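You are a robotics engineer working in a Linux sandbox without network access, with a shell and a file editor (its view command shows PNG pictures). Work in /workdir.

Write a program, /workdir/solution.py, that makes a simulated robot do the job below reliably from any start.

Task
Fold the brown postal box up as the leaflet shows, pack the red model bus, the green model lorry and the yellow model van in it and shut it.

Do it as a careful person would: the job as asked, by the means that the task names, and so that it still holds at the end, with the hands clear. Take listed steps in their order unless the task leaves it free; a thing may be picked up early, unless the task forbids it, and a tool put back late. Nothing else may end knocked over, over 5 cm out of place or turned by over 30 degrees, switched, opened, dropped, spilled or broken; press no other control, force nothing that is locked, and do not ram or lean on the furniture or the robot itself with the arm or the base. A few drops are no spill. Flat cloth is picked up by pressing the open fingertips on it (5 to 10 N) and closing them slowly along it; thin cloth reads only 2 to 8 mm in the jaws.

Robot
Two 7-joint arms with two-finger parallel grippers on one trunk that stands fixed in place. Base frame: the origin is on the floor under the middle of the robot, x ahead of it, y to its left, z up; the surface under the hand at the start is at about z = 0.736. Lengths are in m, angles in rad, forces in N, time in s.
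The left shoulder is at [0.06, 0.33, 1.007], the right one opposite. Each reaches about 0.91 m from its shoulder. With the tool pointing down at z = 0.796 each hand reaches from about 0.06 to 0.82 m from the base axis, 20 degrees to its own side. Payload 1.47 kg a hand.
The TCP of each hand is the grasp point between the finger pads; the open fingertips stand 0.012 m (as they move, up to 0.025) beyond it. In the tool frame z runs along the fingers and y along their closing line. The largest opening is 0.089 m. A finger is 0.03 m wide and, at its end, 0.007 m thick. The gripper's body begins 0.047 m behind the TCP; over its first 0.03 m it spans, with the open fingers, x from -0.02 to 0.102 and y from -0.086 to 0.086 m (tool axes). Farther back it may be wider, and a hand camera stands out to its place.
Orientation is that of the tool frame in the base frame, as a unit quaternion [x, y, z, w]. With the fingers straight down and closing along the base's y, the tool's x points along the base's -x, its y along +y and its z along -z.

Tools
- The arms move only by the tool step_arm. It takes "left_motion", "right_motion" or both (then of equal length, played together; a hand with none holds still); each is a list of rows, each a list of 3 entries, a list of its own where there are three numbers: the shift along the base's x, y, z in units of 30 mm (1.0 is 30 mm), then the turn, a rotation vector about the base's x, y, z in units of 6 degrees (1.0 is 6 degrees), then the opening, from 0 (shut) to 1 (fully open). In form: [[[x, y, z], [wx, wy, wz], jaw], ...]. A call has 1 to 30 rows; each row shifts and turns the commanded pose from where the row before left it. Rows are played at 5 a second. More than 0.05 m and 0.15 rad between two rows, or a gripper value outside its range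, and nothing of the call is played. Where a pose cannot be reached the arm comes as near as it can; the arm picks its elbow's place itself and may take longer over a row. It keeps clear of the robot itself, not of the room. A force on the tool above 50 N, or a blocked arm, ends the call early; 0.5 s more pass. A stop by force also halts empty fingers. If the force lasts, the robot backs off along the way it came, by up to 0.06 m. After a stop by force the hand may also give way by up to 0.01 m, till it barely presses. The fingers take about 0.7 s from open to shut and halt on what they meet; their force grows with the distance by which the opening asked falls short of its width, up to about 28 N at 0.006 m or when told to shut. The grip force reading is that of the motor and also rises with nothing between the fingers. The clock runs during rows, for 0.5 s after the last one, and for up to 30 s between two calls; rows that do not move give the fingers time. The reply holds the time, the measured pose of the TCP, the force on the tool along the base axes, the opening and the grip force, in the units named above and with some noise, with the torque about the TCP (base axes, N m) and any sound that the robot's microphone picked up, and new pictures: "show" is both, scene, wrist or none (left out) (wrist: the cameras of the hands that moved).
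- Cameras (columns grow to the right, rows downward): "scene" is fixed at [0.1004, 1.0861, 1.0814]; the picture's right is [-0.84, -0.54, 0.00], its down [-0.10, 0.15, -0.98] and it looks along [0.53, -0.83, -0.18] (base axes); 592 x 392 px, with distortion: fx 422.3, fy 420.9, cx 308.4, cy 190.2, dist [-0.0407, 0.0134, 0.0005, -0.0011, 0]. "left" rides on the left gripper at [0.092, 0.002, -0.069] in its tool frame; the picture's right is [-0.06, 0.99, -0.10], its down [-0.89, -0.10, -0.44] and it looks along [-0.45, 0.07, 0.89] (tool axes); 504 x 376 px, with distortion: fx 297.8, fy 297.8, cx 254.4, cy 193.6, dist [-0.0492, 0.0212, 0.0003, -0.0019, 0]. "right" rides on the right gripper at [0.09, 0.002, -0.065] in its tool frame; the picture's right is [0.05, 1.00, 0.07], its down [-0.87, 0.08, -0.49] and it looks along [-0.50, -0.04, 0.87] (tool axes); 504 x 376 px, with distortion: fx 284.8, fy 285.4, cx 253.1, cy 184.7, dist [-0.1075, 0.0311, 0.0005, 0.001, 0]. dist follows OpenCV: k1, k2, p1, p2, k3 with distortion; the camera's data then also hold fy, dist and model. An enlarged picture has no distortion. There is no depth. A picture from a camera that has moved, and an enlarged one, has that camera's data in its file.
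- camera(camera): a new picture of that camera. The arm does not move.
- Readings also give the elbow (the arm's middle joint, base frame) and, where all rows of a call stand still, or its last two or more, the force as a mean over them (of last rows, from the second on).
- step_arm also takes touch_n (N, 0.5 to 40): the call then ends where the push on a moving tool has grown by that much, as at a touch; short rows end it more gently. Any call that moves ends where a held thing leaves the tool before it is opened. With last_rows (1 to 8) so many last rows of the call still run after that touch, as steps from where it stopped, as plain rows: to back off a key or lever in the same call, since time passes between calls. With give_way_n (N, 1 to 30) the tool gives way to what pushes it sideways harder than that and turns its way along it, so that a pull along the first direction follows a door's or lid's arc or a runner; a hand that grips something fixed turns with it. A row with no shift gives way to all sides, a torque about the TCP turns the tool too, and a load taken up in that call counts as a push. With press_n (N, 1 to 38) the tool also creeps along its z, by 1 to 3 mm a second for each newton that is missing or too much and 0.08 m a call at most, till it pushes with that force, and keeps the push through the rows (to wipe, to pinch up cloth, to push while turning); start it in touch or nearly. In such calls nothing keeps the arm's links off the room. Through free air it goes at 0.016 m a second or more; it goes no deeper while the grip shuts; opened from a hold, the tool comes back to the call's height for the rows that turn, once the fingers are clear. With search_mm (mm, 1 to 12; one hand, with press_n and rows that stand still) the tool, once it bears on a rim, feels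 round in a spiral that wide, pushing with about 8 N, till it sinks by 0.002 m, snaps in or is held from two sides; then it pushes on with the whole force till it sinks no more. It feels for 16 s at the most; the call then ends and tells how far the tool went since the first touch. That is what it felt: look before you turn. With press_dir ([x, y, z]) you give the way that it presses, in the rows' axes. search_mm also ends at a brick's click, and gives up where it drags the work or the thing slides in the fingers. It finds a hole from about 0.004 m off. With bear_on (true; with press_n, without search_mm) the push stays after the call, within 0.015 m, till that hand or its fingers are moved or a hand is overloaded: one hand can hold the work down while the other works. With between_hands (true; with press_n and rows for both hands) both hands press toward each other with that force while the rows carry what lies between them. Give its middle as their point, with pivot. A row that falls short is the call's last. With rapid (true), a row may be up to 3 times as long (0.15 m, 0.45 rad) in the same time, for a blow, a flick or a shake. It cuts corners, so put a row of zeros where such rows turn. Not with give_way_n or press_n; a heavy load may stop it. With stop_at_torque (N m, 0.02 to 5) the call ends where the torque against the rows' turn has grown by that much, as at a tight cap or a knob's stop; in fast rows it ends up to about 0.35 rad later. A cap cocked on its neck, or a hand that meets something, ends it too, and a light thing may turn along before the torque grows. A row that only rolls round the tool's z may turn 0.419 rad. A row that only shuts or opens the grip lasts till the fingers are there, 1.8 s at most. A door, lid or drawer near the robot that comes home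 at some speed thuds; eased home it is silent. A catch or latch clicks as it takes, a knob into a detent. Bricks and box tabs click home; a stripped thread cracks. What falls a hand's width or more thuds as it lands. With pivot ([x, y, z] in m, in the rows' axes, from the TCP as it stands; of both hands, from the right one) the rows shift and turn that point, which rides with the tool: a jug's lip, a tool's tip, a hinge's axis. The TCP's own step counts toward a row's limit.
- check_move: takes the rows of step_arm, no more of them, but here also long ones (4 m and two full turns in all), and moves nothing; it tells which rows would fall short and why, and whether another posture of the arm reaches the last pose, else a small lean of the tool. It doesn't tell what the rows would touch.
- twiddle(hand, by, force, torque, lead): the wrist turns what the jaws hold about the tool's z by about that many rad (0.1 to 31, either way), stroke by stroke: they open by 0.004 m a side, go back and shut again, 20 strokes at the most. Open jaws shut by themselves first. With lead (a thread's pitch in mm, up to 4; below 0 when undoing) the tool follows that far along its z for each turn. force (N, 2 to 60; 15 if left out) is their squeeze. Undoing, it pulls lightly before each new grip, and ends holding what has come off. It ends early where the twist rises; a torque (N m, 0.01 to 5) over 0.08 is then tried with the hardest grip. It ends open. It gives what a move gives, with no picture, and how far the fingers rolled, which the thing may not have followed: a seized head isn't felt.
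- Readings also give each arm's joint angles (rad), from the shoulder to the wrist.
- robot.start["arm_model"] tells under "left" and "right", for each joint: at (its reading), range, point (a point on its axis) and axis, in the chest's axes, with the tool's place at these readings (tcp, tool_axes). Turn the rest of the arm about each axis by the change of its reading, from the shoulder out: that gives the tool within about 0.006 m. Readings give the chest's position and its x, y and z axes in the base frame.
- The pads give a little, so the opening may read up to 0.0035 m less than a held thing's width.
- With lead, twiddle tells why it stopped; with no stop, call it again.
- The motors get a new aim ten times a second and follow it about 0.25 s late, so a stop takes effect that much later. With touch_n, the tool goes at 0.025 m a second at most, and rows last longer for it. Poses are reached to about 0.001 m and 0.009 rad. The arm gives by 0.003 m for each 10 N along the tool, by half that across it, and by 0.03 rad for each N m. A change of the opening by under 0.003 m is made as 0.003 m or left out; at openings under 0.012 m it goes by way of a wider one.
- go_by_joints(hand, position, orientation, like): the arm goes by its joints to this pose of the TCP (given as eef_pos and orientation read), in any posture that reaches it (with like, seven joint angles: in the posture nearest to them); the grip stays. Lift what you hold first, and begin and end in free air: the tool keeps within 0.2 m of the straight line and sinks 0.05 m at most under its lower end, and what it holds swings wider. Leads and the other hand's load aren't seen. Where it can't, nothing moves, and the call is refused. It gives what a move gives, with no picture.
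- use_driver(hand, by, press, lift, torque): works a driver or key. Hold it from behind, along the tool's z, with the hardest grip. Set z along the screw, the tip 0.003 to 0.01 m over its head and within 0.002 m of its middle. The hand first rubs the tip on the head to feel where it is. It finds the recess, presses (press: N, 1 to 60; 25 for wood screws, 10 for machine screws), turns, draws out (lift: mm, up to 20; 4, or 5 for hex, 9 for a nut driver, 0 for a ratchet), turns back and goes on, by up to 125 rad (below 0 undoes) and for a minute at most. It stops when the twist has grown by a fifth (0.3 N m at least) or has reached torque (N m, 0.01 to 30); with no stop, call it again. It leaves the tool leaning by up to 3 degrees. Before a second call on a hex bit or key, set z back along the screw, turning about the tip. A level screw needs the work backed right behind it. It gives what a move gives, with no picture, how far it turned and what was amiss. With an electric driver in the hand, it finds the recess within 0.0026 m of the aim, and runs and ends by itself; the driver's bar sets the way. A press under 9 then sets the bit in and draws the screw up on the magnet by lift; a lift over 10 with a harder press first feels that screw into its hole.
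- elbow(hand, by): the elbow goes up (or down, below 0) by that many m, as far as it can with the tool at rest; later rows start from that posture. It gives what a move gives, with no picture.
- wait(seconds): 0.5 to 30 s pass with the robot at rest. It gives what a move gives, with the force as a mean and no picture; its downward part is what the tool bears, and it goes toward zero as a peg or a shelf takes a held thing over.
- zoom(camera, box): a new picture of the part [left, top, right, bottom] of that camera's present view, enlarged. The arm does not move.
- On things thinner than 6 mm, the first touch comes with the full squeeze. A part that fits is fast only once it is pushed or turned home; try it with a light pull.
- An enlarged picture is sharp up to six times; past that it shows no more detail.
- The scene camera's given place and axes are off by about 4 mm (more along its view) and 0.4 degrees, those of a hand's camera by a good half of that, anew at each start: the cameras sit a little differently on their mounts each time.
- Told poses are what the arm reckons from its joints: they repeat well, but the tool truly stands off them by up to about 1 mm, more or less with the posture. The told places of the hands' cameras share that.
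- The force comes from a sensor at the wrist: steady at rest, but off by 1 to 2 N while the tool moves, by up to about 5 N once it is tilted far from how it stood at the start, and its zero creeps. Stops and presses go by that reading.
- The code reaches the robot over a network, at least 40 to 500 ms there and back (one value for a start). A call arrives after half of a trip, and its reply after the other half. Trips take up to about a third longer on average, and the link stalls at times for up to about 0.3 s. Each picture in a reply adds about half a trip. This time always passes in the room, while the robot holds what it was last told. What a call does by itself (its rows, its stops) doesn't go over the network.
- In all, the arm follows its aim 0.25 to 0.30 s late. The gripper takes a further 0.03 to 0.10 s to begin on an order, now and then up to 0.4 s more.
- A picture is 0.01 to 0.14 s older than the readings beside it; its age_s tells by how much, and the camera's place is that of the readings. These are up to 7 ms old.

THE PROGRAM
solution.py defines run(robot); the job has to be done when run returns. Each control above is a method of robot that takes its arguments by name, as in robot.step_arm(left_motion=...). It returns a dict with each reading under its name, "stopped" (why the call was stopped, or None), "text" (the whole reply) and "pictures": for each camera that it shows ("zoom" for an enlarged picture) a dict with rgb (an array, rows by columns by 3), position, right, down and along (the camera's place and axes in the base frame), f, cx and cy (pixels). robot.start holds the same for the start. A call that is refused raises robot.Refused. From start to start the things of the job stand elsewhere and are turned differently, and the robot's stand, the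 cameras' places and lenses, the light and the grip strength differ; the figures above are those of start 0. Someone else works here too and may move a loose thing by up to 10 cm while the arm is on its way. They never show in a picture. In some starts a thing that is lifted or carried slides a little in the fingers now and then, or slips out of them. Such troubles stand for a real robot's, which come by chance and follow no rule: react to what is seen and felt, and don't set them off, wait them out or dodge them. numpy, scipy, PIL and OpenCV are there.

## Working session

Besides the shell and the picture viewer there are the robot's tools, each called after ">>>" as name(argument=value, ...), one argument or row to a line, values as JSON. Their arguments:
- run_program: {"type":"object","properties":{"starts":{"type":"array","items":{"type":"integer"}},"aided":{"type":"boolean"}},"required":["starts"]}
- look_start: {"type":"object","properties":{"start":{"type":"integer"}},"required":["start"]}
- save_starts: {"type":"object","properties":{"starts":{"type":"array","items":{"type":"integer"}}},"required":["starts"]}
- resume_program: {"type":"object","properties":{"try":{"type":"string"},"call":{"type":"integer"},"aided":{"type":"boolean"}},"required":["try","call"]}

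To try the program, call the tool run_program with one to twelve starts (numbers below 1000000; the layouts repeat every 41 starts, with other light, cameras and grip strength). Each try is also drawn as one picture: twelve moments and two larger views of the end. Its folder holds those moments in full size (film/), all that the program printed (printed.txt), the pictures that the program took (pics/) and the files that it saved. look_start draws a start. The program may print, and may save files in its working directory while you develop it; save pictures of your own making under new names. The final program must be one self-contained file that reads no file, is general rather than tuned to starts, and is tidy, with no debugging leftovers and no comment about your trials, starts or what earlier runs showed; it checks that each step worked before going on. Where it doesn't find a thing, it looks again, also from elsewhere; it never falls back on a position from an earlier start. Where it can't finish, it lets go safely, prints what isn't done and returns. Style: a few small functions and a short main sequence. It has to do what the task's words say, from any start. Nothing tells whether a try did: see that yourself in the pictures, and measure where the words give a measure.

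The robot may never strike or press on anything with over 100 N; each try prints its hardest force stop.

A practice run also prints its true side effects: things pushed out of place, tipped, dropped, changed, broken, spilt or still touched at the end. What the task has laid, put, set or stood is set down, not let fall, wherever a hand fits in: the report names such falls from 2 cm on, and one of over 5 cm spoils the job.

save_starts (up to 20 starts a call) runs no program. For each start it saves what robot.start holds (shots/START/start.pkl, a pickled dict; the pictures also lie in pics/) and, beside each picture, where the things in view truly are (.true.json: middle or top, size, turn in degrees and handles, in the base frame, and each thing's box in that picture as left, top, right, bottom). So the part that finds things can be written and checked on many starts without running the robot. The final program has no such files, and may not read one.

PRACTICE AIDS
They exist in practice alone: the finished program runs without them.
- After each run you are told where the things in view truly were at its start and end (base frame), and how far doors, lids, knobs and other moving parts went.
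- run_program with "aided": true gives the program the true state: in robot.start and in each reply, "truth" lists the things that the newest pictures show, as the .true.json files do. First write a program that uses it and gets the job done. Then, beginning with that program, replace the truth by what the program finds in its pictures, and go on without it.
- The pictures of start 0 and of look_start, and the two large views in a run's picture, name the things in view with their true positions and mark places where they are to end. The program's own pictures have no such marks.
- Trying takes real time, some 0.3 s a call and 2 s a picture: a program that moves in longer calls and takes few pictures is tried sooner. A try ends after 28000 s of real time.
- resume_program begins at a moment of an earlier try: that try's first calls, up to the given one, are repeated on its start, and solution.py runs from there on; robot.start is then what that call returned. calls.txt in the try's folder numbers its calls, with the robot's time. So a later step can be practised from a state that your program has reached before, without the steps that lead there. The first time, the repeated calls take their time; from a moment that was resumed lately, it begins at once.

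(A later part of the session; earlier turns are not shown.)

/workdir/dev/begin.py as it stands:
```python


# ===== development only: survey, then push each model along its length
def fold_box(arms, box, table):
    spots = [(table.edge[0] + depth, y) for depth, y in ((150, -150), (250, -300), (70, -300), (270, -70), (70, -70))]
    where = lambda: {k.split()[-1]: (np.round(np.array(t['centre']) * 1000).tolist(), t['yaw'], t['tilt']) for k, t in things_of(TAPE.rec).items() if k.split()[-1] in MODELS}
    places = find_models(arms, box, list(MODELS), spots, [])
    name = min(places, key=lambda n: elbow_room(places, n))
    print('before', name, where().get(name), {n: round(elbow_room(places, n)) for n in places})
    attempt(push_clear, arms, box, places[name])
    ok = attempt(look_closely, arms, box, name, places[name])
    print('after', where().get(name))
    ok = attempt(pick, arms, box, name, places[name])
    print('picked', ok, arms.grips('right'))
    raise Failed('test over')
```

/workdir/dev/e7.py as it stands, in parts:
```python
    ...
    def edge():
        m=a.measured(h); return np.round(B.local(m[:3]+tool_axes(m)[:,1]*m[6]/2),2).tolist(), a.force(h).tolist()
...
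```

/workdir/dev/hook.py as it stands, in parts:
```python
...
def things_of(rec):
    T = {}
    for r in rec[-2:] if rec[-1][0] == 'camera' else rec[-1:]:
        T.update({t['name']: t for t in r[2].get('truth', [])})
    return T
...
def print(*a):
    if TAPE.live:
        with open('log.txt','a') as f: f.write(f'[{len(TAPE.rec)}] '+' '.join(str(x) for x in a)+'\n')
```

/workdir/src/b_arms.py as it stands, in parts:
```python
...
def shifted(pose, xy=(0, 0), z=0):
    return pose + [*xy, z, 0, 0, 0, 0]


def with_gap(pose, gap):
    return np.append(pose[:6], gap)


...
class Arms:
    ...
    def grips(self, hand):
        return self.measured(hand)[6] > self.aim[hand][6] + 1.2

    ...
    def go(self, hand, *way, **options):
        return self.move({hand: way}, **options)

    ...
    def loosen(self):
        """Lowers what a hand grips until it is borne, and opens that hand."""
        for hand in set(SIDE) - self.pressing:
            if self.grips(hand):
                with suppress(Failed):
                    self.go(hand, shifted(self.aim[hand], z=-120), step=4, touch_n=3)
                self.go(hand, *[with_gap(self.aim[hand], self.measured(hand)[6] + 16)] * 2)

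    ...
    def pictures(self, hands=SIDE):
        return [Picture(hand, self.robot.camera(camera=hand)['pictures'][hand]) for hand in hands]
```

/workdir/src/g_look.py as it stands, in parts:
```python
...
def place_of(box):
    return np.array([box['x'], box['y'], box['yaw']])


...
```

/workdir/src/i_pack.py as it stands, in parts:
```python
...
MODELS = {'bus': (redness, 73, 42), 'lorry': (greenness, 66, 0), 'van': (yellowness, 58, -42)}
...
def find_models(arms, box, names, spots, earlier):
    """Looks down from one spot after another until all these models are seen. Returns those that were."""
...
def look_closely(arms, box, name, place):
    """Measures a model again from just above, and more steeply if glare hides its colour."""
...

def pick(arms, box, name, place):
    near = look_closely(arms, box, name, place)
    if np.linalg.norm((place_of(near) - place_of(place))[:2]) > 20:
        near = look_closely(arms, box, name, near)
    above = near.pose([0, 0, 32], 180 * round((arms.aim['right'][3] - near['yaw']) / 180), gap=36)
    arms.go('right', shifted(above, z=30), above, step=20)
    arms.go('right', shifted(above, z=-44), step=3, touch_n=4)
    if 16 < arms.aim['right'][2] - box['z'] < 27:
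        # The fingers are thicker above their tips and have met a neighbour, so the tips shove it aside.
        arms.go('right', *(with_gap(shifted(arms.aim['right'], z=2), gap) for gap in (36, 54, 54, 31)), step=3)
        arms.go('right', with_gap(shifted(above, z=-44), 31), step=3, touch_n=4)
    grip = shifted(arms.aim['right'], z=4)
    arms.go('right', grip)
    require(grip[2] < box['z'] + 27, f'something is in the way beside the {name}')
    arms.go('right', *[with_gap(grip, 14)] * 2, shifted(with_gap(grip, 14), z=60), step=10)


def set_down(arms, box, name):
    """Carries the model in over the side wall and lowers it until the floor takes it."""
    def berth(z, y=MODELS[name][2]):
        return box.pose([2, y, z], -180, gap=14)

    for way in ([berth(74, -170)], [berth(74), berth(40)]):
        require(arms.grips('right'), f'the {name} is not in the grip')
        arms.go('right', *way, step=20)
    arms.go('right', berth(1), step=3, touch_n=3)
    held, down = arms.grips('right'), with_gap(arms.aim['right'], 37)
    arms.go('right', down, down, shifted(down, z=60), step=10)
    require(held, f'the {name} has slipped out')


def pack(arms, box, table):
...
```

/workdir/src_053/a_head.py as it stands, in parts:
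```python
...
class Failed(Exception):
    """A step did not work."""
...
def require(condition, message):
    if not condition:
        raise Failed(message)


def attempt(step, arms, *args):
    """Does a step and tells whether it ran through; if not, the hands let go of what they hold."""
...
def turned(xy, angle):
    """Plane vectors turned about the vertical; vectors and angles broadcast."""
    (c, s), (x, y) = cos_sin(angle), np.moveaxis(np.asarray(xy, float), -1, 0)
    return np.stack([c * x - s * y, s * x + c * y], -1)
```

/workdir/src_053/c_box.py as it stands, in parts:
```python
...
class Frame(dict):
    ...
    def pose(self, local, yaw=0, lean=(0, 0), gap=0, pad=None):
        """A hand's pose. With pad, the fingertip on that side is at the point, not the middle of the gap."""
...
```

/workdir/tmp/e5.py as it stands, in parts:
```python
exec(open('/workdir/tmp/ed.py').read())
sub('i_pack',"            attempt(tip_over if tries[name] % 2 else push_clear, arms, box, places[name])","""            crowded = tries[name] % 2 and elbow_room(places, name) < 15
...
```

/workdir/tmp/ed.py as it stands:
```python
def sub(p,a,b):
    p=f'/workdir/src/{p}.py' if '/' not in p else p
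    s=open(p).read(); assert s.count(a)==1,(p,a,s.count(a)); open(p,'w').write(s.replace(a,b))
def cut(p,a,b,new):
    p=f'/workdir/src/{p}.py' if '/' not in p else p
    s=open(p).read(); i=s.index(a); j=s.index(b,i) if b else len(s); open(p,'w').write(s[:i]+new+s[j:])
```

>>> run_program(
  starts=[53,33,4,2,39],
  aided=true,
)

```text
start 53: the program ran to its end; ended at 101 s after 44 calls; force stops 0; side effects: none; picture: runs/060_start53/film.png
truly, at the start (base frame, m): brown postal box middle [0.572, 0.149, 0.747], turned -91.0 degrees; red model bus middle [0.661, -0.153, 0.765], turned -123.0 degrees; brown postal box inside top [0.573, 0.149, 0.748], turned -91.0 degrees; green model lorry middle [0.547, -0.069, 0.764], turned -135.0 degrees; yellow model van middle [0.622, -0.097, 0.765], turned -63.0 degrees; camera power switch middle [0.366, -0.679, 0.972], turned to -10.0 degrees (shut -10.0, open 10.0); camera shot button middle [0.375, -0.744, 0.971], slid to -0.0 (shut 0.0, open 0.003); camera middle [0.382, -0.709, 0.897], turned -83.0 degrees; light tent turntable switch middle [0.534, -0.764, 0.849], turned to -10.0 degrees (shut -10.0, open 10.0); light tent middle [0.711, -0.59, 1.049], turned -90.0 degrees; light tent turntable middle [0.691, -0.59, 0.854], turned to 0.0 degrees (shut 0.0, open 360.0); toy car middle [0.412, -0.93, 0.855], turned -85.0 degrees; brown postal box inner wall middle [0.417, 0.151, 0.747], turned to -0.0 degrees (shut 90.0, open 0.0); brown postal box wall top middle [0.446, 0.151, 0.747], turned to -0.0 degrees (shut 90.0, open 0.0); brown postal box left front ear middle [0.476, 0.262, 0.747], turned to -0.0 degrees (shut 90.0, open 0.0); glazed vase middle [0.593, -0.927, 0.893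], turned 175.0 degrees
truly, at the end (base frame, m): brown postal box middle [0.572, 0.149, 0.747], turned -91.0 degrees; red model bus middle [0.683, -0.121, 0.765], turned -122.0 degrees; brown postal box inside top [0.573, 0.149, 0.748], turned -91.0 degrees; green model lorry middle [0.548, -0.068, 0.764], turned -134.0 degrees; yellow model van middle [0.623, -0.095, 0.765], turned -62.0 degrees; model board middle [0.61, -0.116, 0.75], turned 54.0 degrees; brown postal box right back ear middle [0.667, 0.036, 0.747], turned to 0.0 degrees (shut 90.0, open 0.0); brown postal box right lid wing middle [0.763, 0.045, 0.747], turned to 0.0 degrees (shut 90.0, open 0.0); brown postal box right side middle [0.57, 0.037, 0.747], turned to 0.0 degrees (shut 90.0, open 0.0); brown postal box right front ear middle [0.473, 0.038, 0.747], turned to 0.0 degrees (shut 90.0, open 0.0); brown postal box back wall middle [0.669, 0.148, 0.747], turned to 0.0 degrees (shut 90.0, open 0.0); brown postal box lid middle [0.761, 0.147, 0.747], turned to -0.0 degrees (shut 90.0, open 0.0); brown postal box left front ear middle [0.476, 0.262, 0.747], turned to 0.0 degrees (shut 90.0, open 0.0); brown postal box lid flap middle [0.848, 0.146, 0.747], turned to 0.0 degrees (shut 90.0, open 0.0); brown postal box front wall middle [0.474, 0.15, 0.747], turned to 0.0 degrees (shut 90.0, open 0.0); brown postal box left side middle [0.573, 0.261, 0.747], turned to 0.0 degrees (shut 90.0, open 0.0)
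truly, parts that move: camera power switch turns from -10 (shut) to 10 (open) degrees: -10 at the start, -10 to -10 on the way, -10 at the end; camera shot button slides from 0 (shut) to 3 (open) mm: -0 at the start, -0 to -0 on the way, -0 at the end; light tent turntable switch turns from -10 (shut) to 10 (open) degrees: -10 at the start, -10 to -10 on the way, -10 at the end; light tent turntable turns from 0 (shut) to 360 (open) degrees: 0 at the start, 0 to 0 on the way, 0 at the end; brown postal box inner wall turns from 90 (shut) to 0 (open) degrees: -0 at the start, -0 to -0 on the way, -0 at the end; brown postal box wall top turns from 90 (shut) to 0 (open) degrees: -0 at the start, -0 to -0 on the way, -0 at the end; brown postal box left front ear turns from 90 (shut) to 0 (open) degrees: -0 at the start, -0 to -0 on the way, 0 at the end; brown postal box left side turns from 90 (shut) to 0 (open) degrees: -0 at the start, -0 to -0 on the way, 0 at the end

start 33: the program ran to its end; ended at 115 s after 49 calls; force stops 0; side effects: none; picture: runs/060_start33/film.png
truly, at the start (base frame, m): brown postal box middle [0.466, 0.03, 0.745], turned -64.0 degrees; red model bus middle [0.445, -0.317, 0.763], turned -79.0 degrees; brown postal box inside top [0.468, 0.031, 0.746], turned -64.0 degrees; green model lorry middle [0.495, -0.357, 0.764], turned -110.0 degrees; yellow model van middle [0.38, -0.276, 0.763], turned 96.0 degrees; light tent light switch middle [0.463, -0.549, 0.847], turned to -10.0 degrees (shut -10.0, open 10.0); brown postal box front wall middle [0.379, -0.013, 0.745], turned to -0.0 degrees (shut 90.0, open 0.0); brown postal box back wall middle [0.554, 0.073, 0.745], turned to -0.0 degrees (shut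 90.0, open 0.0); brown postal box left side middle [0.417, 0.131, 0.745], turned to -0.0 degrees (shut 90.0, open 0.0); brown postal box right side middle [0.515, -0.071, 0.745], turned to -0.0 degrees (shut 90.0, open 0.0); brown postal box wall top middle [0.353, -0.025, 0.745], turned to -0.0 degrees (shut 90.0, open 0.0); brown postal box left front ear middle [0.33, 0.088, 0.745], turned to -0.0 degrees (shut 90.0, open 0.0); brown postal box left back ear middle [0.504, 0.173, 0.745], turned to 0.0 degrees (shut 90.0, open 0.0); brown postal box inner wall middle [0.327, -0.038, 0.745], turned to -0.0 degrees (shut 90.0, open 0.0); brown postal box right front ear middle [0.428, -0.113, 0.745], turned to -0.0 degrees (shut 90.0, open 0.0); brown postal box right back ear middle [0.602, -0.028, 0.745], turned to 0.0 degrees (shut 90.0, open 0.0)
truly, at the end (base frame, m): brown postal box middle [0.466, 0.03, 0.745], turned -64.0 degrees; red model bus middle [0.446, -0.315, 0.763], turned -78.0 degrees; brown postal box inside top [0.468, 0.031, 0.746], turned -64.0 degrees; green model lorry middle [0.508, -0.322, 0.764], turned -110.0 degrees; yellow model van middle [0.38, -0.275, 0.763], turned 98.0 degrees; model board middle [0.441, -0.312, 0.747], turned -122.0 degrees; brown postal box right front ear middle [0.428, -0.113, 0.745], turned to 0.0 degrees (shut 90.0, open 0.0); brown postal box right side middle [0.515, -0.071, 0.745], turned to 0.0 degrees (shut 90.0, open 0.0); brown postal box right back ear middle [0.602, -0.028, 0.745], turned to 0.0 degrees (shut 90.0, open 0.0); small yellow t-shirt middle [0.639, 0.493, 0.773], its own corners (two of the hem, then the upper outer ends) [[0.584, 0.481, 0.745], [0.602, 0.543, 0.745], [0.63, 0.589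, 0.744], [0.682, 0.471, 0.744]], the middle of its top edge [0.632, 0.545, 0.776], 21% lying open; brown postal box wall top middle [0.353, -0.025, 0.745], turned to -0.0 degrees (shut 90.0, open 0.0); brown postal box front wall middle [0.379, -0.013, 0.745], turned to 0.0 degrees (shut 90.0, open 0.0); brown postal box inner wall middle [0.327, -0.038, 0.745], turned to -0.0 degrees (shut 90.0, open 0.0); brown postal box left back ear middle [0.504, 0.173, 0.745], turned to 0.0 degrees (shut 90.0, open 0.0); brown postal box left side middle [0.417, 0.131, 0.745], turned to 0.0 degrees (shut 90.0, open 0.0); brown postal box right lid wing middle [0.684, 0.023, 0.745], turned to 0.0 degrees (shut 90.0, open 0.0)
truly, parts that move: light tent light switch turns from -10 (shut) to 10 (open) degrees: -10 at the start, -10 to -10 on the way, -10 at the end; brown postal box front wall turns from 90 (shut) to 0 (open) degrees: -0 at the start, -0 to -0 on the way, 0 at the end; brown postal box back wall turns from 90 (shut) to 0 (open) degrees: -0 at the start, -0 to -0 on the way, -0 at the end; brown postal box left side turns from 90 (shut) to 0 (open) degrees: -0 at the start, -0 to -0 on the way, 0 at the end; brown postal box right side turns from 90 (shut) to 0 (open) degrees: -0 at the start, -0 to -0 on the way, 0 at the end; brown postal box wall top turns from 90 (shut) to 0 (open) degrees: -0 at the start, -0 to -0 on the way, -0 at the end; brown postal box left front ear turns from 90 (shut) to 0 (open) degrees: -0 at the start, -0 to -0 on the way, 0 at the end; brown postal box left back ear turns from 90 (shut) to 0 (open) degrees: 0 at the start, 0 to 0 on the way, 0 at the end

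start 4: the program ran to its end; ended at 88 s after 41 calls; force stops 0; side effects: none; picture: runs/060_start4/film.png
truly, at the start (base frame, m): brown postal box middle [0.47, 0.114, 0.745], turned -87.0 degrees; red model bus middle [0.377, -0.203, 0.763], turned 48.0 degrees; brown postal box inside top [0.471, 0.114, 0.747], turned -87.0 degrees; green model lorry middle [0.431, -0.237, 0.764], turned -119.0 degrees; yellow model van middle [0.509, -0.253, 0.763], turned -168.0 degrees; model board middle [0.449, -0.241, 0.748], turned 50.0 degrees; brown postal box front wall middle [0.373, 0.109, 0.745], turned to -0.0 degrees (shut 90.0, open 0.0); brown postal box wall top middle [0.344, 0.108, 0.745], turned to -0.0 degrees (shut 90.0, open 0.0); brown postal box inner wall middle [0.315, 0.107, 0.745], turned to -0.0 degrees (shut 90.0, open 0.0); brown postal box right front ear middle [0.377, -0.002, 0.745], turned to -0.0 degrees (shut 90.0, open 0.0); brown postal box right side middle [0.475, 0.002, 0.745], turned to -0.0 degrees (shut 90.0, open 0.0); brown postal box left front ear middle [0.367, 0.221, 0.745], turned to -0.0 degrees (shut 90.0, open 0.0); brown postal box left side middle [0.465, 0.226, 0.745], turned to -0.0 degrees (shut 90.0, open 0.0); brown postal box right back ear middle [0.571, 0.006, 0.745], turned to 0.0 degrees (shut 90.0, open 0.0); brown postal box back wall middle [0.567, 0.118, 0.745], turned to -0.0 degrees (shut 90.0, open 0.0); brown postal box left back ear middle [0.561, 0.23, 0.745], turned to 0.0 degrees (shut 90.0, open 0.0)
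truly, at the end (base frame, m): brown postal box middle [0.47, 0.114, 0.745], turned -87.0 degrees; red model bus middle [0.378, -0.201, 0.763], turned 48.0 degrees; brown postal box inside top [0.472, 0.114, 0.747], turned -87.0 degrees; green model lorry middle [0.451, -0.201, 0.764], turned -119.0 degrees; yellow model van middle [0.51, -0.252, 0.763], turned -168.0 degrees; model board middle [0.45, -0.24, 0.748], turned 50.0 degrees; brown postal box right side middle [0.475, 0.002, 0.745], turned to 0.0 degrees (shut 90.0, open 0.0); brown postal box right front ear middle [0.377, -0.002, 0.745], turned to 0.0 degrees (shut 90.0, open 0.0); brown postal box right back ear middle [0.571, 0.006, 0.745], turned to 0.0 degrees (shut 90.0, open 0.0); small yellow t-shirt middle [0.584, 0.553, 0.774], its own corners (two of the hem, then the upper outer ends) [[0.531, 0.536, 0.745], [0.542, 0.599, 0.745], [0.564, 0.648, 0.745], [0.629, 0.537, 0.745]], the middle of its top edge [0.571, 0.604, 0.777], 21% lying open; brown postal box right lid wing middle [0.666, 0.021, 0.745], turned to 0.0 degrees (shut 90.0, open 0.0); brown postal box left front ear middle [0.367, 0.221, 0.745], turned to 0.0 degrees (shut 90.0, open 0.0); brown postal box front wall middle [0.373, 0.109, 0.745], turned to 0.0 degrees (shut 90.0, open 0.0); brown postal box left side middle [0.465, 0.226, 0.745], turned to 0.0 degrees (shut 90.0, open 0.0); brown postal box wall top middle [0.344, 0.108, 0.745], turned to -0.0 degrees (shut 90.0, open 0.0); brown postal box inner wall middle [0.315, 0.107, 0.745], turned to -0.0 degrees (shut 90.0, open 0.0)
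truly, parts that move: brown postal box front wall turns from 90 (shut) to 0 (open) degrees: -0 at the start, -0 to -0 on the way, 0 at the end; brown postal box wall top turns from 90 (shut) to 0 (open) degrees: -0 at the start, -0 to -0 on the way, -0 at the end; brown postal box inner wall turns from 90 (shut) to 0 (open) degrees: -0 at the start, -0 to -0 on the way, -0 at the end; brown postal box right front ear turns from 90 (shut) to 0 (open) degrees: -0 at the start, -0 to -0 on the way, 0 at the end; brown postal box right side turns from 90 (shut) to 0 (open) degrees: -0 at the start, -0 to -0 on the way, 0 at the end; brown postal box left front ear turns from 90 (shut) to 0 (open) degrees: -0 at the start, -0 to -0 on the way, 0 at the end; brown postal box left side turns from 90 (shut) to 0 (open) degrees: -0 at the start, -0 to -0 on the way, 0 at the end; brown postal box right back ear turns from 90 (shut) to 0 (open) degrees: 0 at the start, 0 to 0 on the way, 0 at the end

start 2: the program ran to its end; ended at 100 s after 48 calls; force stops 0; side effects: none; picture: runs/060_start2/film.png
truly, at the start (base frame, m): brown postal box middle [0.458, 0.094, 0.742], turned -129.0 degrees; red model bus middle [0.392, -0.259, 0.761], turned 13.0 degrees; brown postal box inside top [0.459, 0.093, 0.743], turned -129.0 degrees; green model lorry middle [0.407, -0.21, 0.76], turned 0.0 degrees; yellow model van middle [0.413, -0.161, 0.761], turned -155.0 degrees; brown postal box front wall middle [0.382, 0.156, 0.742], turned to -0.0 degrees (shut 90.0, open 0.0); brown postal box back wall middle [0.534, 0.033, 0.742], turned to -0.0 degrees (shut 90.0, open 0.0); brown postal box right side middle [0.388, 0.007, 0.742], turned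 to -0.0 degrees (shut 90.0, open 0.0); brown postal box left side middle [0.528, 0.182, 0.742], turned to -0.0 degrees (shut 90.0, open 0.0); brown postal box wall top middle [0.36, 0.174, 0.742], turned to -0.0 degrees (shut 90.0, open 0.0); brown postal box right front ear middle [0.312, 0.069, 0.742], turned to -0.0 degrees (shut 90.0, open 0.0); brown postal box right back ear middle [0.463, -0.053, 0.742], turned to 0.0 degrees (shut 90.0, open 0.0); brown postal box left front ear middle [0.453, 0.243, 0.742], turned to -0.0 degrees (shut 90.0, open 0.0); brown postal box inner wall middle [0.338, 0.192, 0.742], turned to -0.0 degrees (shut 90.0, open 0.0); brown postal box left back ear middle [0.604, 0.121, 0.742], turned to 0.0 degrees (shut 90.0, open 0.0); brown postal box lid middle [0.605, -0.024, 0.742], turned to 0.0 degrees (shut 90.0, open 0.0)
truly, at the end (base frame, m): brown postal box middle [0.458, 0.094, 0.742], turned -129.0 degrees; red model bus middle [0.394, -0.259, 0.761], turned 13.0 degrees; brown postal box inside top [0.459, 0.093, 0.743], turned -129.0 degrees; green model lorry middle [0.447, -0.209, 0.76], turned 0.0 degrees; yellow model van middle [0.414, -0.16, 0.761], turned -154.0 degrees; model board middle [0.411, -0.198, 0.745], turned -176.0 degrees; brown postal box right lid wing middle [0.544, -0.105, 0.742], turned to 0.0 degrees (shut 90.0, open 0.0); brown postal box right back ear middle [0.463, -0.054, 0.742], turned to 0.0 degrees (shut 90.0, open 0.0); small yellow t-shirt middle [0.491, 0.505, 0.77], its own corners (two of the hem, then the upper outer ends) [[0.437, 0.487, 0.742], [0.448, 0.55, 0.742], [0.47, 0.6, 0.741], [0.536, 0.488, 0.741]], the middle of its top edge [0.478, 0.556, 0.773], 21% lying open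; brown postal box right side middle [0.388, 0.007, 0.742], turned to 0.0 degrees (shut 90.0, open 0.0); brown postal box lid middle [0.605, -0.025, 0.742], turned to -0.0 degrees (shut 90.0, open 0.0); brown postal box back wall middle [0.534, 0.033, 0.742], turned to 0.0 degrees (shut 90.0, open 0.0); brown postal box lid flap middle [0.673, -0.079, 0.742], turned to 0.0 degrees (shut 90.0, open 0.0); brown postal box right front ear middle [0.312, 0.069, 0.742], turned to 0.0 degrees (shut 90.0, open 0.0); brown postal box left front ear middle [0.453, 0.243, 0.742], turned to 0.0 degrees (shut 90.0, open 0.0); brown postal box inner wall middle [0.338, 0.192, 0.742], turned to -0.0 degrees (shut 90.0, open 0.0)
truly, parts that move: brown postal box front wall turns from 90 (shut) to 0 (open) degrees: -0 at the start, -0 to -0 on the way, 0 at the end; brown postal box back wall turns from 90 (shut) to 0 (open) degrees: -0 at the start, -0 to -0 on the way, 0 at the end; brown postal box right side turns from 90 (shut) to 0 (open) degrees: -0 at the start, -0 to -0 on the way, 0 at the end; brown postal box left side turns from 90 (shut) to 0 (open) degrees: -0 at the start, -0 to -0 on the way, 0 at the end; brown postal box wall top turns from 90 (shut) to 0 (open) degrees: -0 at the start, -0 to -0 on the way, -0 at the end; brown postal box right front ear turns from 90 (shut) to 0 (open) degrees: -0 at the start, -0 to -0 on the way, 0 at the end; brown postal box right back ear turns from 90 (shut) to 0 (open) degrees: 0 at the start, 0 to 0 on the way, 0 at the end; brown postal box left front ear turns from 90 (shut) to 0 (open) degrees: -0 at the start, -0 to -0 on the way, 0 at the end

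start 39: the program ran to its end; ended at 94 s after 40 calls; force stops 0; side effects: none; picture: runs/060_start39/film.png
truly, at the start (base frame, m): brown postal box middle [0.502, -0.038, 0.746], turned -141.0 degrees; red model bus middle [0.472, -0.306, 0.765], turned 110.0 degrees; brown postal box inside top [0.503, -0.039, 0.748], turned -141.0 degrees; green model lorry middle [0.349, -0.264, 0.764], turned 36.0 degrees; yellow model van middle [0.418, -0.257, 0.765], turned 69.0 degrees; brown postal box front wall middle [0.442, 0.038, 0.746], turned to -0.0 degrees (shut 90.0, open 0.0); brown postal box wall top middle [0.424, 0.061, 0.746], turned to -0.0 degrees (shut 90.0, open 0.0); brown postal box inner wall middle [0.406, 0.083, 0.746], turned to -0.0 degrees (shut 90.0, open 0.0); brown postal box right front ear middle [0.354, -0.031, 0.746], turned to -0.0 degrees (shut 90.0, open 0.0); brown postal box left front ear middle [0.529, 0.108, 0.746], turned to -0.0 degrees (shut 90.0, open 0.0); light tent light switch middle [0.409, -0.598, 0.85], turned to -10.0 degrees (shut -10.0, open 10.0); brown postal box right side middle [0.415, -0.108, 0.746], turned to -0.0 degrees (shut 90.0, open 0.0); brown postal box left side middle [0.59, 0.032, 0.746], turned to -0.0 degrees (shut 90.0, open 0.0); brown postal box back wall middle [0.563, -0.114, 0.746], turned to -0.0 degrees (shut 90.0, open 0.0); model board middle [0.412, -0.284, 0.749], turned 64.0 degrees; brown postal box right back ear middle [0.475, -0.183, 0.746], turned to 0.0 degrees (shut 90.0, open 0.0)
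truly, at the end (base frame, m): brown postal box middle [0.503, -0.038, 0.746], turned -141.0 degrees; red model bus middle [0.473, -0.306, 0.765], turned 110.0 degrees; brown postal box inside top [0.504, -0.039, 0.748], turned -141.0 degrees; green model lorry middle [0.349, -0.265, 0.764], turned 35.0 degrees; yellow model van middle [0.418, -0.257, 0.765], turned 69.0 degrees; model board middle [0.412, -0.284, 0.749], turned 64.0 degrees; brown postal box right back ear middle [0.475, -0.184, 0.746], turned to 0.0 degrees (shut 90.0, open 0.0); brown postal box right side middle [0.415, -0.108, 0.746], turned to 0.0 degrees (shut 90.0, open 0.0); brown postal box right lid wing middle [0.543, -0.252, 0.746], turned to 0.0 degrees (shut 90.0, open 0.0); brown postal box right front ear middle [0.354, -0.032, 0.746], turned to 0.0 degrees (shut 90.0, open 0.0); brown postal box back wall middle [0.563, -0.114, 0.746], turned to -0.0 degrees (shut 90.0, open 0.0); brown postal box lid middle [0.621, -0.186, 0.746], turned to -0.0 degrees (shut 90.0, open 0.0); light tent light switch middle [0.409, -0.598, 0.85], turned to -10.0 degrees (shut -10.0, open 10.0); small yellow t-shirt middle [0.626, 0.457, 0.775], its own corners (two of the hem, then the upper outer ends) [[0.571, 0.445, 0.746], [0.588, 0.506, 0.746], [0.615, 0.553, 0.746], [0.669, 0.435, 0.746]], the middle of its top edge [0.618, 0.509, 0.778], 21% lying open; brown postal box front wall middle [0.442, 0.038, 0.746], turned to 0.0 degrees (shut 90.0, open 0.0); brown postal box lid flap middle [0.675, -0.254, 0.746], turned to 0.0 degrees (shut 90.0, open 0.0)
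truly, parts that move: brown postal box front wall turns from 90 (shut) to 0 (open) degrees: -0 at the start, -0 to -0 on the way, 0 at the end; brown postal box wall top turns from 90 (shut) to 0 (open) degrees: -0 at the start, -0 to -0 on the way, -0 at the end; brown postal box inner wall turns from 90 (shut) to 0 (open) degrees: -0 at the start, -0 to -0 on the way, -0 at the end; brown postal box right front ear turns from 90 (shut) to 0 (open) degrees: -0 at the start, -0 to -0 on the way, 0 at the end; brown postal box left front ear turns from 90 (shut) to 0 (open) degrees: -0 at the start, -0 to -0 on the way, 0 at the end; light tent light switch turns from -10 (shut) to 10 (open) degrees: -10 at the start, -10 to -10 on the way, -10 at the end; brown postal box right side turns from 90 (shut) to 0 (open) degrees: -0 at the start, -0 to -0 on the way, 0 at the end; brown postal box left side turns from 90 (shut) to 0 (open) degrees: -0 at the start, -0 to -0 on the way, 0 at the end
```

```bash
cd /workdir; W=170 ./lg2 060 "end\|test over"; rm -rf src_060; cp -r src src_060
```

```text
== runs/060_start2
[20] survey 1.00 dz -0.1 edge 200 at [457.  95. -39.]
[22] before lorry ([407.0, -210.0, 760.0], 0.0, 0) {'bus': 20, 'lorry': 12, 'van': 19}
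[30] after ([447.0, -209.0, 760.0], 0.0, 0)
[44] picked True True
== runs/060_start33
[20] survey 1.00 dz 0.2 edge 288 at [465.  29.  26.]
[30] before lorry ([495.0, -357.0, 764.0], -110.0, 0) {'bus': 30, 'lorry': 22, 'van': 40}
[36] after ([507.0, -322.0, 764.0], -110.0, 0)
[46] picked True True
== runs/060_start39
[20] survey 1.00 dz 0.8 edge 286 at [502. -38. -51.]
[22] before lorry ([349.0, -264.0, 764.0], 36.0, 0) {'bus': 39, 'lorry': 8, 'van': 9}
[27] after ([349.0, -264.0, 764.0], 36.0, 0)
[37] picked True True
== runs/060_start4
[20] survey 1.00 dz 0.3 edge 290 at [468. 113.   2.]
[22] before lorry ([431.0, -237.0, 764.0], -119.0, 0) {'bus': 32, 'lorry': 32, 'van': 40}
[28] after ([451.0, -201.0, 764.0], -119.0, 0)
[38] picked True True
== runs/060_start53
[20] survey 1.00 dz 0.0 edge 364 at [570. 149.  -1.]
[24] before bus ([661.0, -153.0, 765.0], -123.0, 0) {'lorry': 33, 'van': 40, 'bus': 17}
[31] after ([682.0, -120.0, 765.0], -122.0, 0)
[41] picked True True
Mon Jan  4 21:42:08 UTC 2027
```

```bash
cd /workdir && cat > tmp/e6.py <<'E'
exec(open('/workdir/tmp/ed.py').read())
cut('i_pack','def pick(',"    if 16 < arms.aim",'''def distance(a, b):
    return np.hypot(a['x'] - b['x'], a['y'] - b['y'])


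def close_in(arms, box, name, place):
    """Brings the fingertips to just above a model, and follows it if it is not where it was seen."""
    for _ in range(3):
        near = look_closely(arms, box, name, place)
        if distance(near, place) > 20:
            near = look_closely(arms, box, name, near)
        above = near.pose([0, 0, 32], 180 * round((arms.aim['right'][3] - near['yaw']) / 180), gap=46)
        arms.go('right', shifted(above, z=30), above, step=20)
        place = see_model(arms.pictures(['right'])[0], arms.mounts['right'], name, near['z'], 24) or near
        if distance(near, place) < 16:
            return


def pick(arms, box, name, place):
    close_in(arms, box, name, place)
    above = with_gap(arms.aim['right'], 36)
    arms.go('right', above, shifted(above, z=-44), step=3, touch_n=4)
''')
sub('i_pack',"""    require(held, f'the {name} has slipped out')
""","""    require(held, f'the {name} has slipped out')
    require(down[2] < box['z'] + 24, f'the {name} does not reach the floor')
""")
E
python3 tmp/e6.py; cat > dev/begin.py <<'E'


# ===== development only: survey, then pick each model and put it back
_see = see_model
def see_model(picture, mount, name, z, slack=14):
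    s = _see(picture, mount, name, z, slack)
    if slack == 24:
        t = [t for k, t in things_of(TAPE.rec).items() if k.endswith(name)]
        print(' last', name, s and t and turned(place_of(s)[:2] - np.array(t[0]['centre'][:2]) * 1000, -t[0]['yaw']).round())
    return s
def fold_box(arms, box, table):
    spots = [(table.edge[0] + depth, y) for depth, y in ((150, -150), (250, -300), (70, -300), (270, -70), (70, -70))]
    places = find_models(arms, box, list(MODELS), spots, [])
    for name in places:
        ok = attempt(pick, arms, box, name, places[name])
        print('picked', ok, arms.grips('right'))
        arms.loosen()
    raise Failed('test over')
E
X=dev/begin.py ./mk2 0 && echo built
```

```text
built
```

>>> run_program(
  starts=[152,104,43,71],
  aided=true,
)

```text
start 152: the program ran to its end; ended at 107 s after 53 calls; force stops 0; side effects: none; picture: runs/061_start152/film.png
truly, at the start (base frame, m): brown postal box middle [0.437, 0.216, 0.733], turned -89.0 degrees; red model bus middle [0.379, -0.11, 0.752], turned -100.0 degrees; brown postal box inside top [0.439, 0.216, 0.734], turned -89.0 degrees; green model lorry middle [0.45, -0.128, 0.752], turned 63.0 degrees; yellow model van middle [0.333, -0.073, 0.752], turned -106.0 degrees; light tent light switch middle [0.432, -0.366, 0.835], turned to -10.0 degrees (shut -10.0, open 10.0); model board middle [0.38, -0.091, 0.736], turned -119.0 degrees; brown postal box right side middle [0.439, 0.104, 0.733], turned to -0.0 degrees (shut 90.0, open 0.0); brown postal box front wall middle [0.34, 0.214, 0.733], turned to -0.0 degrees (shut 90.0, open 0.0); brown postal box right front ear middle [0.341, 0.102, 0.733], turned to -0.0 degrees (shut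 90.0, open 0.0); brown postal box back wall middle [0.534, 0.218, 0.733], turned to -0.0 degrees (shut 90.0, open 0.0); brown postal box right back ear middle [0.536, 0.106, 0.733], turned to 0.0 degrees (shut 90.0, open 0.0); brown postal box wall top middle [0.311, 0.214, 0.733], turned to -0.0 degrees (shut 90.0, open 0.0); brown postal box inner wall middle [0.282, 0.213, 0.733], turned to -0.0 degrees (shut 90.0, open 0.0); brown postal box left side middle [0.435, 0.328, 0.733], turned to -0.0 degrees (shut 90.0, open 0.0); brown postal box left front ear middle [0.337, 0.326, 0.733], turned to -0.0 degrees (shut 90.0, open 0.0)
truly, at the end (base frame, m): brown postal box middle [0.437, 0.216, 0.733], turned -89.0 degrees; red model bus middle [0.379, -0.109, 0.752], turned -99.0 degrees; brown postal box inside top [0.439, 0.216, 0.734], turned -89.0 degrees; green model lorry middle [0.45, -0.128, 0.752], turned 63.0 degrees; yellow model van middle [0.333, -0.072, 0.752], turned -106.0 degrees; model board middle [0.38, -0.091, 0.736], turned -119.0 degrees; brown postal box right front ear middle [0.341, 0.102, 0.733], turned to -0.0 degrees (shut 90.0, open 0.0); brown postal box right side middle [0.439, 0.104, 0.733], turned to 0.0 degrees (shut 90.0, open 0.0); brown postal box left front ear middle [0.337, 0.326, 0.733], turned to -0.0 degrees (shut 90.0, open 0.0); brown postal box left side middle [0.435, 0.328, 0.733], turned to 0.0 degrees (shut 90.0, open 0.0); brown postal box right back ear middle [0.536, 0.106, 0.733], turned to 0.0 degrees (shut 90.0, open 0.0); brown postal box front wall middle [0.34, 0.214, 0.733], turned to -0.0 degrees (shut 90.0, open 0.0); brown postal box wall top middle [0.311, 0.214, 0.733], turned to 0.0 degrees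 (shut 90.0, open 0.0); brown postal box inner wall middle [0.282, 0.213, 0.733], turned to 0.0 degrees (shut 90.0, open 0.0); brown postal box left back ear middle [0.532, 0.33, 0.733], turned to 0.0 degrees (shut 90.0, open 0.0); small yellow t-shirt middle [0.472, 0.715, 0.761], its own corners (two of the hem, then the upper outer ends) [[0.419, 0.694, 0.733], [0.427, 0.758, 0.733], [0.446, 0.809, 0.732], [0.518, 0.701, 0.732]], the middle of its top edge [0.456, 0.765, 0.764], 21% lying open
truly, parts that move: light tent light switch turns from -10 (shut) to 10 (open) degrees: -10 at the start, -10 to -10 on the way, -10 at the end; brown postal box right side turns from 90 (shut) to 0 (open) degrees: -0 at the start, -0 to -0 on the way, 0 at the end; brown postal box front wall turns from 90 (shut) to 0 (open) degrees: -0 at the start, -0 to -0 on the way, -0 at the end; brown postal box right front ear turns from 90 (shut) to 0 (open) degrees: -0 at the start, -0 to -0 on the way, -0 at the end; brown postal box back wall turns from 90 (shut) to 0 (open) degrees: -0 at the start, -0 to -0 on the way, -0 at the end; brown postal box right back ear turns from 90 (shut) to 0 (open) degrees: 0 at the start, 0 to 0 on the way, 0 at the end; brown postal box wall top turns from 90 (shut) to 0 (open) degrees: -0 at the start, -0 to -0 on the way, 0 at the end; brown postal box inner wall turns from 90 (shut) to 0 (open) degrees: -0 at the start, -0 to -0 on the way, 0 at the end

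start 104: the program ran to its end; ended at 106 s after 53 calls; force stops 0; side effects: none; picture: runs/061_start104/film.png
truly, at the start (base frame, m): brown postal box middle [0.403, 0.198, 0.75], turned 9.0 degrees; red model bus middle [0.39, -0.12, 0.769], turned 138.0 degrees; brown postal box inside top [0.403, 0.199, 0.752], turned 9.0 degrees; green model lorry middle [0.453, -0.111, 0.769], turned -79.0 degrees; yellow model van middle [0.365, -0.166, 0.77], turned 111.0 degrees; brown postal box front wall middle [0.419, 0.102, 0.75], turned to -0.0 degrees (shut 90.0, open 0.0); brown postal box right side middle [0.514, 0.216, 0.75], turned to -0.0 degrees (shut 90.0, open 0.0); brown postal box wall top middle [0.424, 0.073, 0.75], turned to -0.0 degrees (shut 90.0, open 0.0); brown postal box back wall middle [0.387, 0.294, 0.75], turned to -0.0 degrees (shut 90.0, open 0.0); brown postal box right front ear middle [0.529, 0.12, 0.75], turned to -0.0 degrees (shut 90.0, open 0.0); brown postal box left side middle [0.292, 0.179, 0.75], turned to -0.0 degrees (shut 90.0, open 0.0); brown postal box inner wall middle [0.428, 0.045, 0.75], turned to -0.0 degrees (shut 90.0, open 0.0); brown postal box right back ear middle [0.498, 0.312, 0.75], turned to 0.0 degrees (shut 90.0, open 0.0); brown postal box left front ear middle [0.308, 0.083, 0.75], turned to -0.0 degrees (shut 90.0, open 0.0); brown postal box left back ear middle [0.277, 0.275, 0.75], turned to 0.0 degrees (shut 90.0, open 0.0); brown postal box lid middle [0.372, 0.385, 0.75], turned to 0.0 degrees (shut 90.0, open 0.0)
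truly, at the end (base frame, m): brown postal box middle [0.403, 0.198, 0.75], turned 9.0 degrees; red model bus middle [0.391, -0.12, 0.769], turned 138.0 degrees; brown postal box inside top [0.403, 0.199, 0.752], turned 9.0 degrees; green model lorry middle [0.452, -0.111, 0.769], turned -78.0 degrees; yellow model van middle [0.366, -0.167, 0.77], turned 111.0 degrees; model board middle [0.404, -0.14, 0.754], turned -44.0 degrees; brown postal box lid flap middle [0.358, 0.471, 0.75], turned to -0.0 degrees (shut 90.0, open 0.0); brown postal box lid middle [0.372, 0.385, 0.75], turned to 0.0 degrees (shut 90.0, open 0.0); brown postal box inner wall middle [0.428, 0.045, 0.75], turned to -0.0 degrees (shut 90.0, open 0.0); brown postal box left lid wing middle [0.272, 0.371, 0.75], turned to 0.0 degrees (shut 90.0, open 0.0); brown postal box right lid wing middle [0.472, 0.404, 0.75], turned to 0.0 degrees (shut 90.0, open 0.0); brown postal box wall top middle [0.424, 0.073, 0.75], turned to -0.0 degrees (shut 90.0, open 0.0); brown postal box back wall middle [0.387, 0.294, 0.75], turned to -0.0 degrees (shut 90.0, open 0.0); brown postal box left front ear middle [0.308, 0.083, 0.75], turned to 0.0 degrees (shut 90.0, open 0.0); small yellow t-shirt middle [0.489, 0.631, 0.779], its own corners (two of the hem, then the upper outer ends) [[0.435, 0.614, 0.75], [0.446, 0.676, 0.75], [0.469, 0.726, 0.75], [0.533, 0.614, 0.75]], the middle of its top edge [0.476, 0.682, 0.782], 21% lying open; brown postal box front wall middle [0.419, 0.102, 0.75], turned to 0.0 degrees (shut 90.0, open 0.0)
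truly, parts that move: brown postal box front wall turns from 90 (shut) to 0 (open) degrees: -0 at the start, -0 to -0 on the way, 0 at the end; brown postal box right side turns from 90 (shut) to 0 (open) degrees: -0 at the start, -0 to -0 on the way, 0 at the end; brown postal box wall top turns from 90 (shut) to 0 (open) degrees: -0 at the start, -0 to -0 on the way, -0 at the end; brown postal box back wall turns from 90 (shut) to 0 (open) degrees: -0 at the start, -0 to -0 on the way, -0 at the end; brown postal box right front ear turns from 90 (shut) to 0 (open) degrees: -0 at the start, -0 to -0 on the way, 0 at the end; brown postal box left side turns from 90 (shut) to 0 (open) degrees: -0 at the start, -0 to -0 on the way, 0 at the end; brown postal box inner wall turns from 90 (shut) to 0 (open) degrees: -0 at the start, -0 to -0 on the way, -0 at the end; brown postal box right back ear turns from 90 (shut) to 0 (open) degrees: 0 at the start, 0 to 0 on the way, 0 at the end

start 43: the program ran to its end; ended at 115 s after 57 calls; force stops 0; side effects: none; picture: runs/061_start43/film.png
truly, at the start (base frame, m): brown postal box middle [0.458, 0.094, 0.742], turned -129.0 degrees; red model bus middle [0.392, -0.259, 0.761], turned 13.0 degrees; brown postal box inside top [0.459, 0.093, 0.743], turned -129.0 degrees; green model lorry middle [0.407, -0.21, 0.76], turned 0.0 degrees; yellow model van middle [0.413, -0.161, 0.761], turned -155.0 degrees; model board middle [0.409, -0.198, 0.745], turned -177.0 degrees; brown postal box front wall middle [0.382, 0.156, 0.742], turned to -0.0 degrees (shut 90.0, open 0.0); brown postal box back wall middle [0.534, 0.033, 0.742], turned to -0.0 degrees (shut 90.0, open 0.0);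 brown postal box left side middle [0.528, 0.182, 0.742], turned to -0.0 degrees (shut 90.0, open 0.0); brown postal box right side middle [0.388, 0.007, 0.742], turned to -0.0 degrees (shut 90.0, open 0.0); brown postal box wall top middle [0.36, 0.174, 0.742], turned to -0.0 degrees (shut 90.0, open 0.0); brown postal box right lid wing middle [0.544, -0.105, 0.742], turned to 0.0 degrees (shut 90.0, open 0.0); brown postal box left front ear middle [0.453, 0.243, 0.742], turned to -0.0 degrees (shut 90.0, open 0.0); brown postal box right front ear middle [0.312, 0.069, 0.742], turned to -0.0 degrees (shut 90.0, open 0.0); brown postal box inner wall middle [0.338, 0.192, 0.742], turned to -0.0 degrees (shut 90.0, open 0.0); brown postal box left back ear middle [0.604, 0.121, 0.742], turned to 0.0 degrees (shut 90.0, open 0.0)
truly, at the end (base frame, m): brown postal box middle [0.458, 0.094, 0.742], turned -129.0 degrees; red model bus middle [0.393, -0.26, 0.761], turned 10.0 degrees; brown postal box inside top [0.459, 0.093, 0.743], turned -129.0 degrees; green model lorry middle [0.407, -0.209, 0.76], turned 0.0 degrees; yellow model van middle [0.412, -0.157, 0.761], turned -159.0 degrees; model board middle [0.409, -0.197, 0.745], turned -177.0 degrees; brown postal box right back ear middle [0.463, -0.054, 0.742], turned to 0.0 degrees (shut 90.0, open 0.0); brown postal box right lid wing middle [0.544, -0.105, 0.742], turned to 0.0 degrees (shut 90.0, open 0.0); brown postal box right side middle [0.388, 0.007, 0.742], turned to 0.0 degrees (shut 90.0, open 0.0); small yellow t-shirt middle [0.491, 0.505, 0.77], its own corners (two of the hem, then the upper outer ends) [[0.437, 0.487, 0.742], [0.448, 0.55, 0.742], [0.47, 0.6, 0.741], [0.536, 0.488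, 0.741]], the middle of its top edge [0.478, 0.556, 0.773], 21% lying open; brown postal box back wall middle [0.534, 0.033, 0.742], turned to 0.0 degrees (shut 90.0, open 0.0); brown postal box lid middle [0.605, -0.025, 0.742], turned to -0.0 degrees (shut 90.0, open 0.0); brown postal box right front ear middle [0.312, 0.068, 0.742], turned to 0.0 degrees (shut 90.0, open 0.0); brown postal box lid flap middle [0.673, -0.079, 0.742], turned to 0.0 degrees (shut 90.0, open 0.0); brown postal box left front ear middle [0.453, 0.243, 0.742], turned to 0.0 degrees (shut 90.0, open 0.0); brown postal box front wall middle [0.382, 0.155, 0.742], turned to 0.0 degrees (shut 90.0, open 0.0)
truly, parts that move: brown postal box front wall turns from 90 (shut) to 0 (open) degrees: -0 at the start, -0 to -0 on the way, 0 at the end; brown postal box back wall turns from 90 (shut) to 0 (open) degrees: -0 at the start, -0 to -0 on the way, 0 at the end; brown postal box left side turns from 90 (shut) to 0 (open) degrees: -0 at the start, -0 to -0 on the way, 0 at the end; brown postal box right side turns from 90 (shut) to 0 (open) degrees: -0 at the start, -0 to -0 on the way, 0 at the end; brown postal box wall top turns from 90 (shut) to 0 (open) degrees: -0 at the start, -0 to -0 on the way, -0 at the end; brown postal box right lid wing turns from 90 (shut) to 0 (open) degrees: 0 at the start, 0 to 0 on the way, 0 at the end; brown postal box left front ear turns from 90 (shut) to 0 (open) degrees: -0 at the start, -0 to -0 on the way, 0 at the end; brown postal box right front ear turns from 90 (shut) to 0 (open) degrees: -0 at the start, -0 to -0 on the way, 0 at the end

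start 71: the program ran to its end; ended at 105 s after 56 calls; force stops 0; side effects: none; picture: runs/061_start71/film.png
truly, at the start (base frame, m): brown postal box middle [0.459, 0.19, 0.747], turned -122.0 degrees; red model bus middle [0.4, -0.073, 0.765], turned -143.0 degrees; brown postal box inside top [0.461, 0.189, 0.748], turned -122.0 degrees; green model lorry middle [0.381, -0.13, 0.764], turned -178.0 degrees; yellow model van middle [0.383, -0.185, 0.765], turned -16.0 degrees; model board middle [0.404, -0.121, 0.749], turned 2.0 degrees; brown postal box front wall middle [0.376, 0.241, 0.747], turned to -0.0 degrees (shut 90.0, open 0.0); brown postal box right side middle [0.4, 0.094, 0.747], turned to -0.0 degrees (shut 90.0, open 0.0); brown postal box wall top middle [0.352, 0.256, 0.747], turned to -0.0 degrees (shut 90.0, open 0.0); brown postal box right front ear middle [0.317, 0.145, 0.747], turned to -0.0 degrees (shut 90.0, open 0.0); brown postal box back wall middle [0.542, 0.139, 0.747], turned to -0.0 degrees (shut 90.0, open 0.0); brown postal box inner wall middle [0.327, 0.271, 0.747], turned to -0.0 degrees (shut 90.0, open 0.0); brown postal box left side middle [0.518, 0.285, 0.747], turned to -0.0 degrees (shut 90.0, open 0.0); brown postal box left front ear middle [0.435, 0.336, 0.747], turned to -0.0 degrees (shut 90.0, open 0.0); brown postal box right back ear middle [0.483, 0.044, 0.747], turned to 0.0 degrees (shut 90.0, open 0.0); brown postal box right lid wing middle [0.57, 0.003, 0.747], turned to 0.0 degrees (shut 90.0, open 0.0)
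truly, at the end (base frame, m): brown postal box middle [0.459, 0.19, 0.747], turned -122.0 degrees; red model bus middle [0.4, -0.073, 0.765], turned -143.0 degrees; brown postal box inside top [0.461, 0.189, 0.748], turned -122.0 degrees; green model lorry middle [0.381, -0.129, 0.764], turned -178.0 degrees; yellow model van middle [0.384, -0.184, 0.765], turned -15.0 degrees; model board middle [0.404, -0.121, 0.749], turned 2.0 degrees; brown postal box right back ear middle [0.483, 0.044, 0.747], turned to 0.0 degrees (shut 90.0, open 0.0); light tent light switch middle [0.473, -0.378, 0.849], turned to -10.0 degrees (shut -10.0, open 10.0); brown postal box right side middle [0.4, 0.094, 0.747], turned to 0.0 degrees (shut 90.0, open 0.0); brown postal box right lid wing middle [0.57, 0.003, 0.747], turned to 0.0 degrees (shut 90.0, open 0.0); brown postal box left front ear middle [0.435, 0.336, 0.747], turned to 0.0 degrees (shut 90.0, open 0.0); brown postal box inner wall middle [0.328, 0.271, 0.747], turned to -0.0 degrees (shut 90.0, open 0.0); brown postal box right front ear middle [0.317, 0.145, 0.747], turned to 0.0 degrees (shut 90.0, open 0.0); brown postal box wall top middle [0.352, 0.256, 0.747], turned to -0.0 degrees (shut 90.0, open 0.0); brown postal box front wall middle [0.376, 0.241, 0.747], turned to 0.0 degrees (shut 90.0, open 0.0); brown postal box left side middle [0.518, 0.285, 0.747], turned to 0.0 degrees (shut 90.0, open 0.0)
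truly, parts that move: brown postal box front wall turns from 90 (shut) to 0 (open) degrees: -0 at the start, -0 to -0 on the way, 0 at the end; brown postal box right side turns from 90 (shut) to 0 (open) degrees: -0 at the start, -0 to -0 on the way, 0 at the end; brown postal box wall top turns from 90 (shut) to 0 (open) degrees: -0 at the start, -0 to -0 on the way, -0 at the end; brown postal box right front ear turns from 90 (shut) to 0 (open) degrees: -0 at the start, -0 to -0 on the way, 0 at the end; brown postal box back wall turns from 90 (shut) to 0 (open) degrees: -0 at the start, -0 to -0 on the way, 0 at the end; brown postal box inner wall turns from 90 (shut) to 0 (open) degrees: -0 at the start, -0 to -0 on the way, -0 at the end; brown postal box left side turns from 90 (shut) to 0 (open) degrees: -0 at the start, -0 to -0 on the way, 0 at the end; brown postal box left front ear turns from 90 (shut) to 0 (open) degrees: -0 at the start, -0 to -0 on the way, 0 at the end
```

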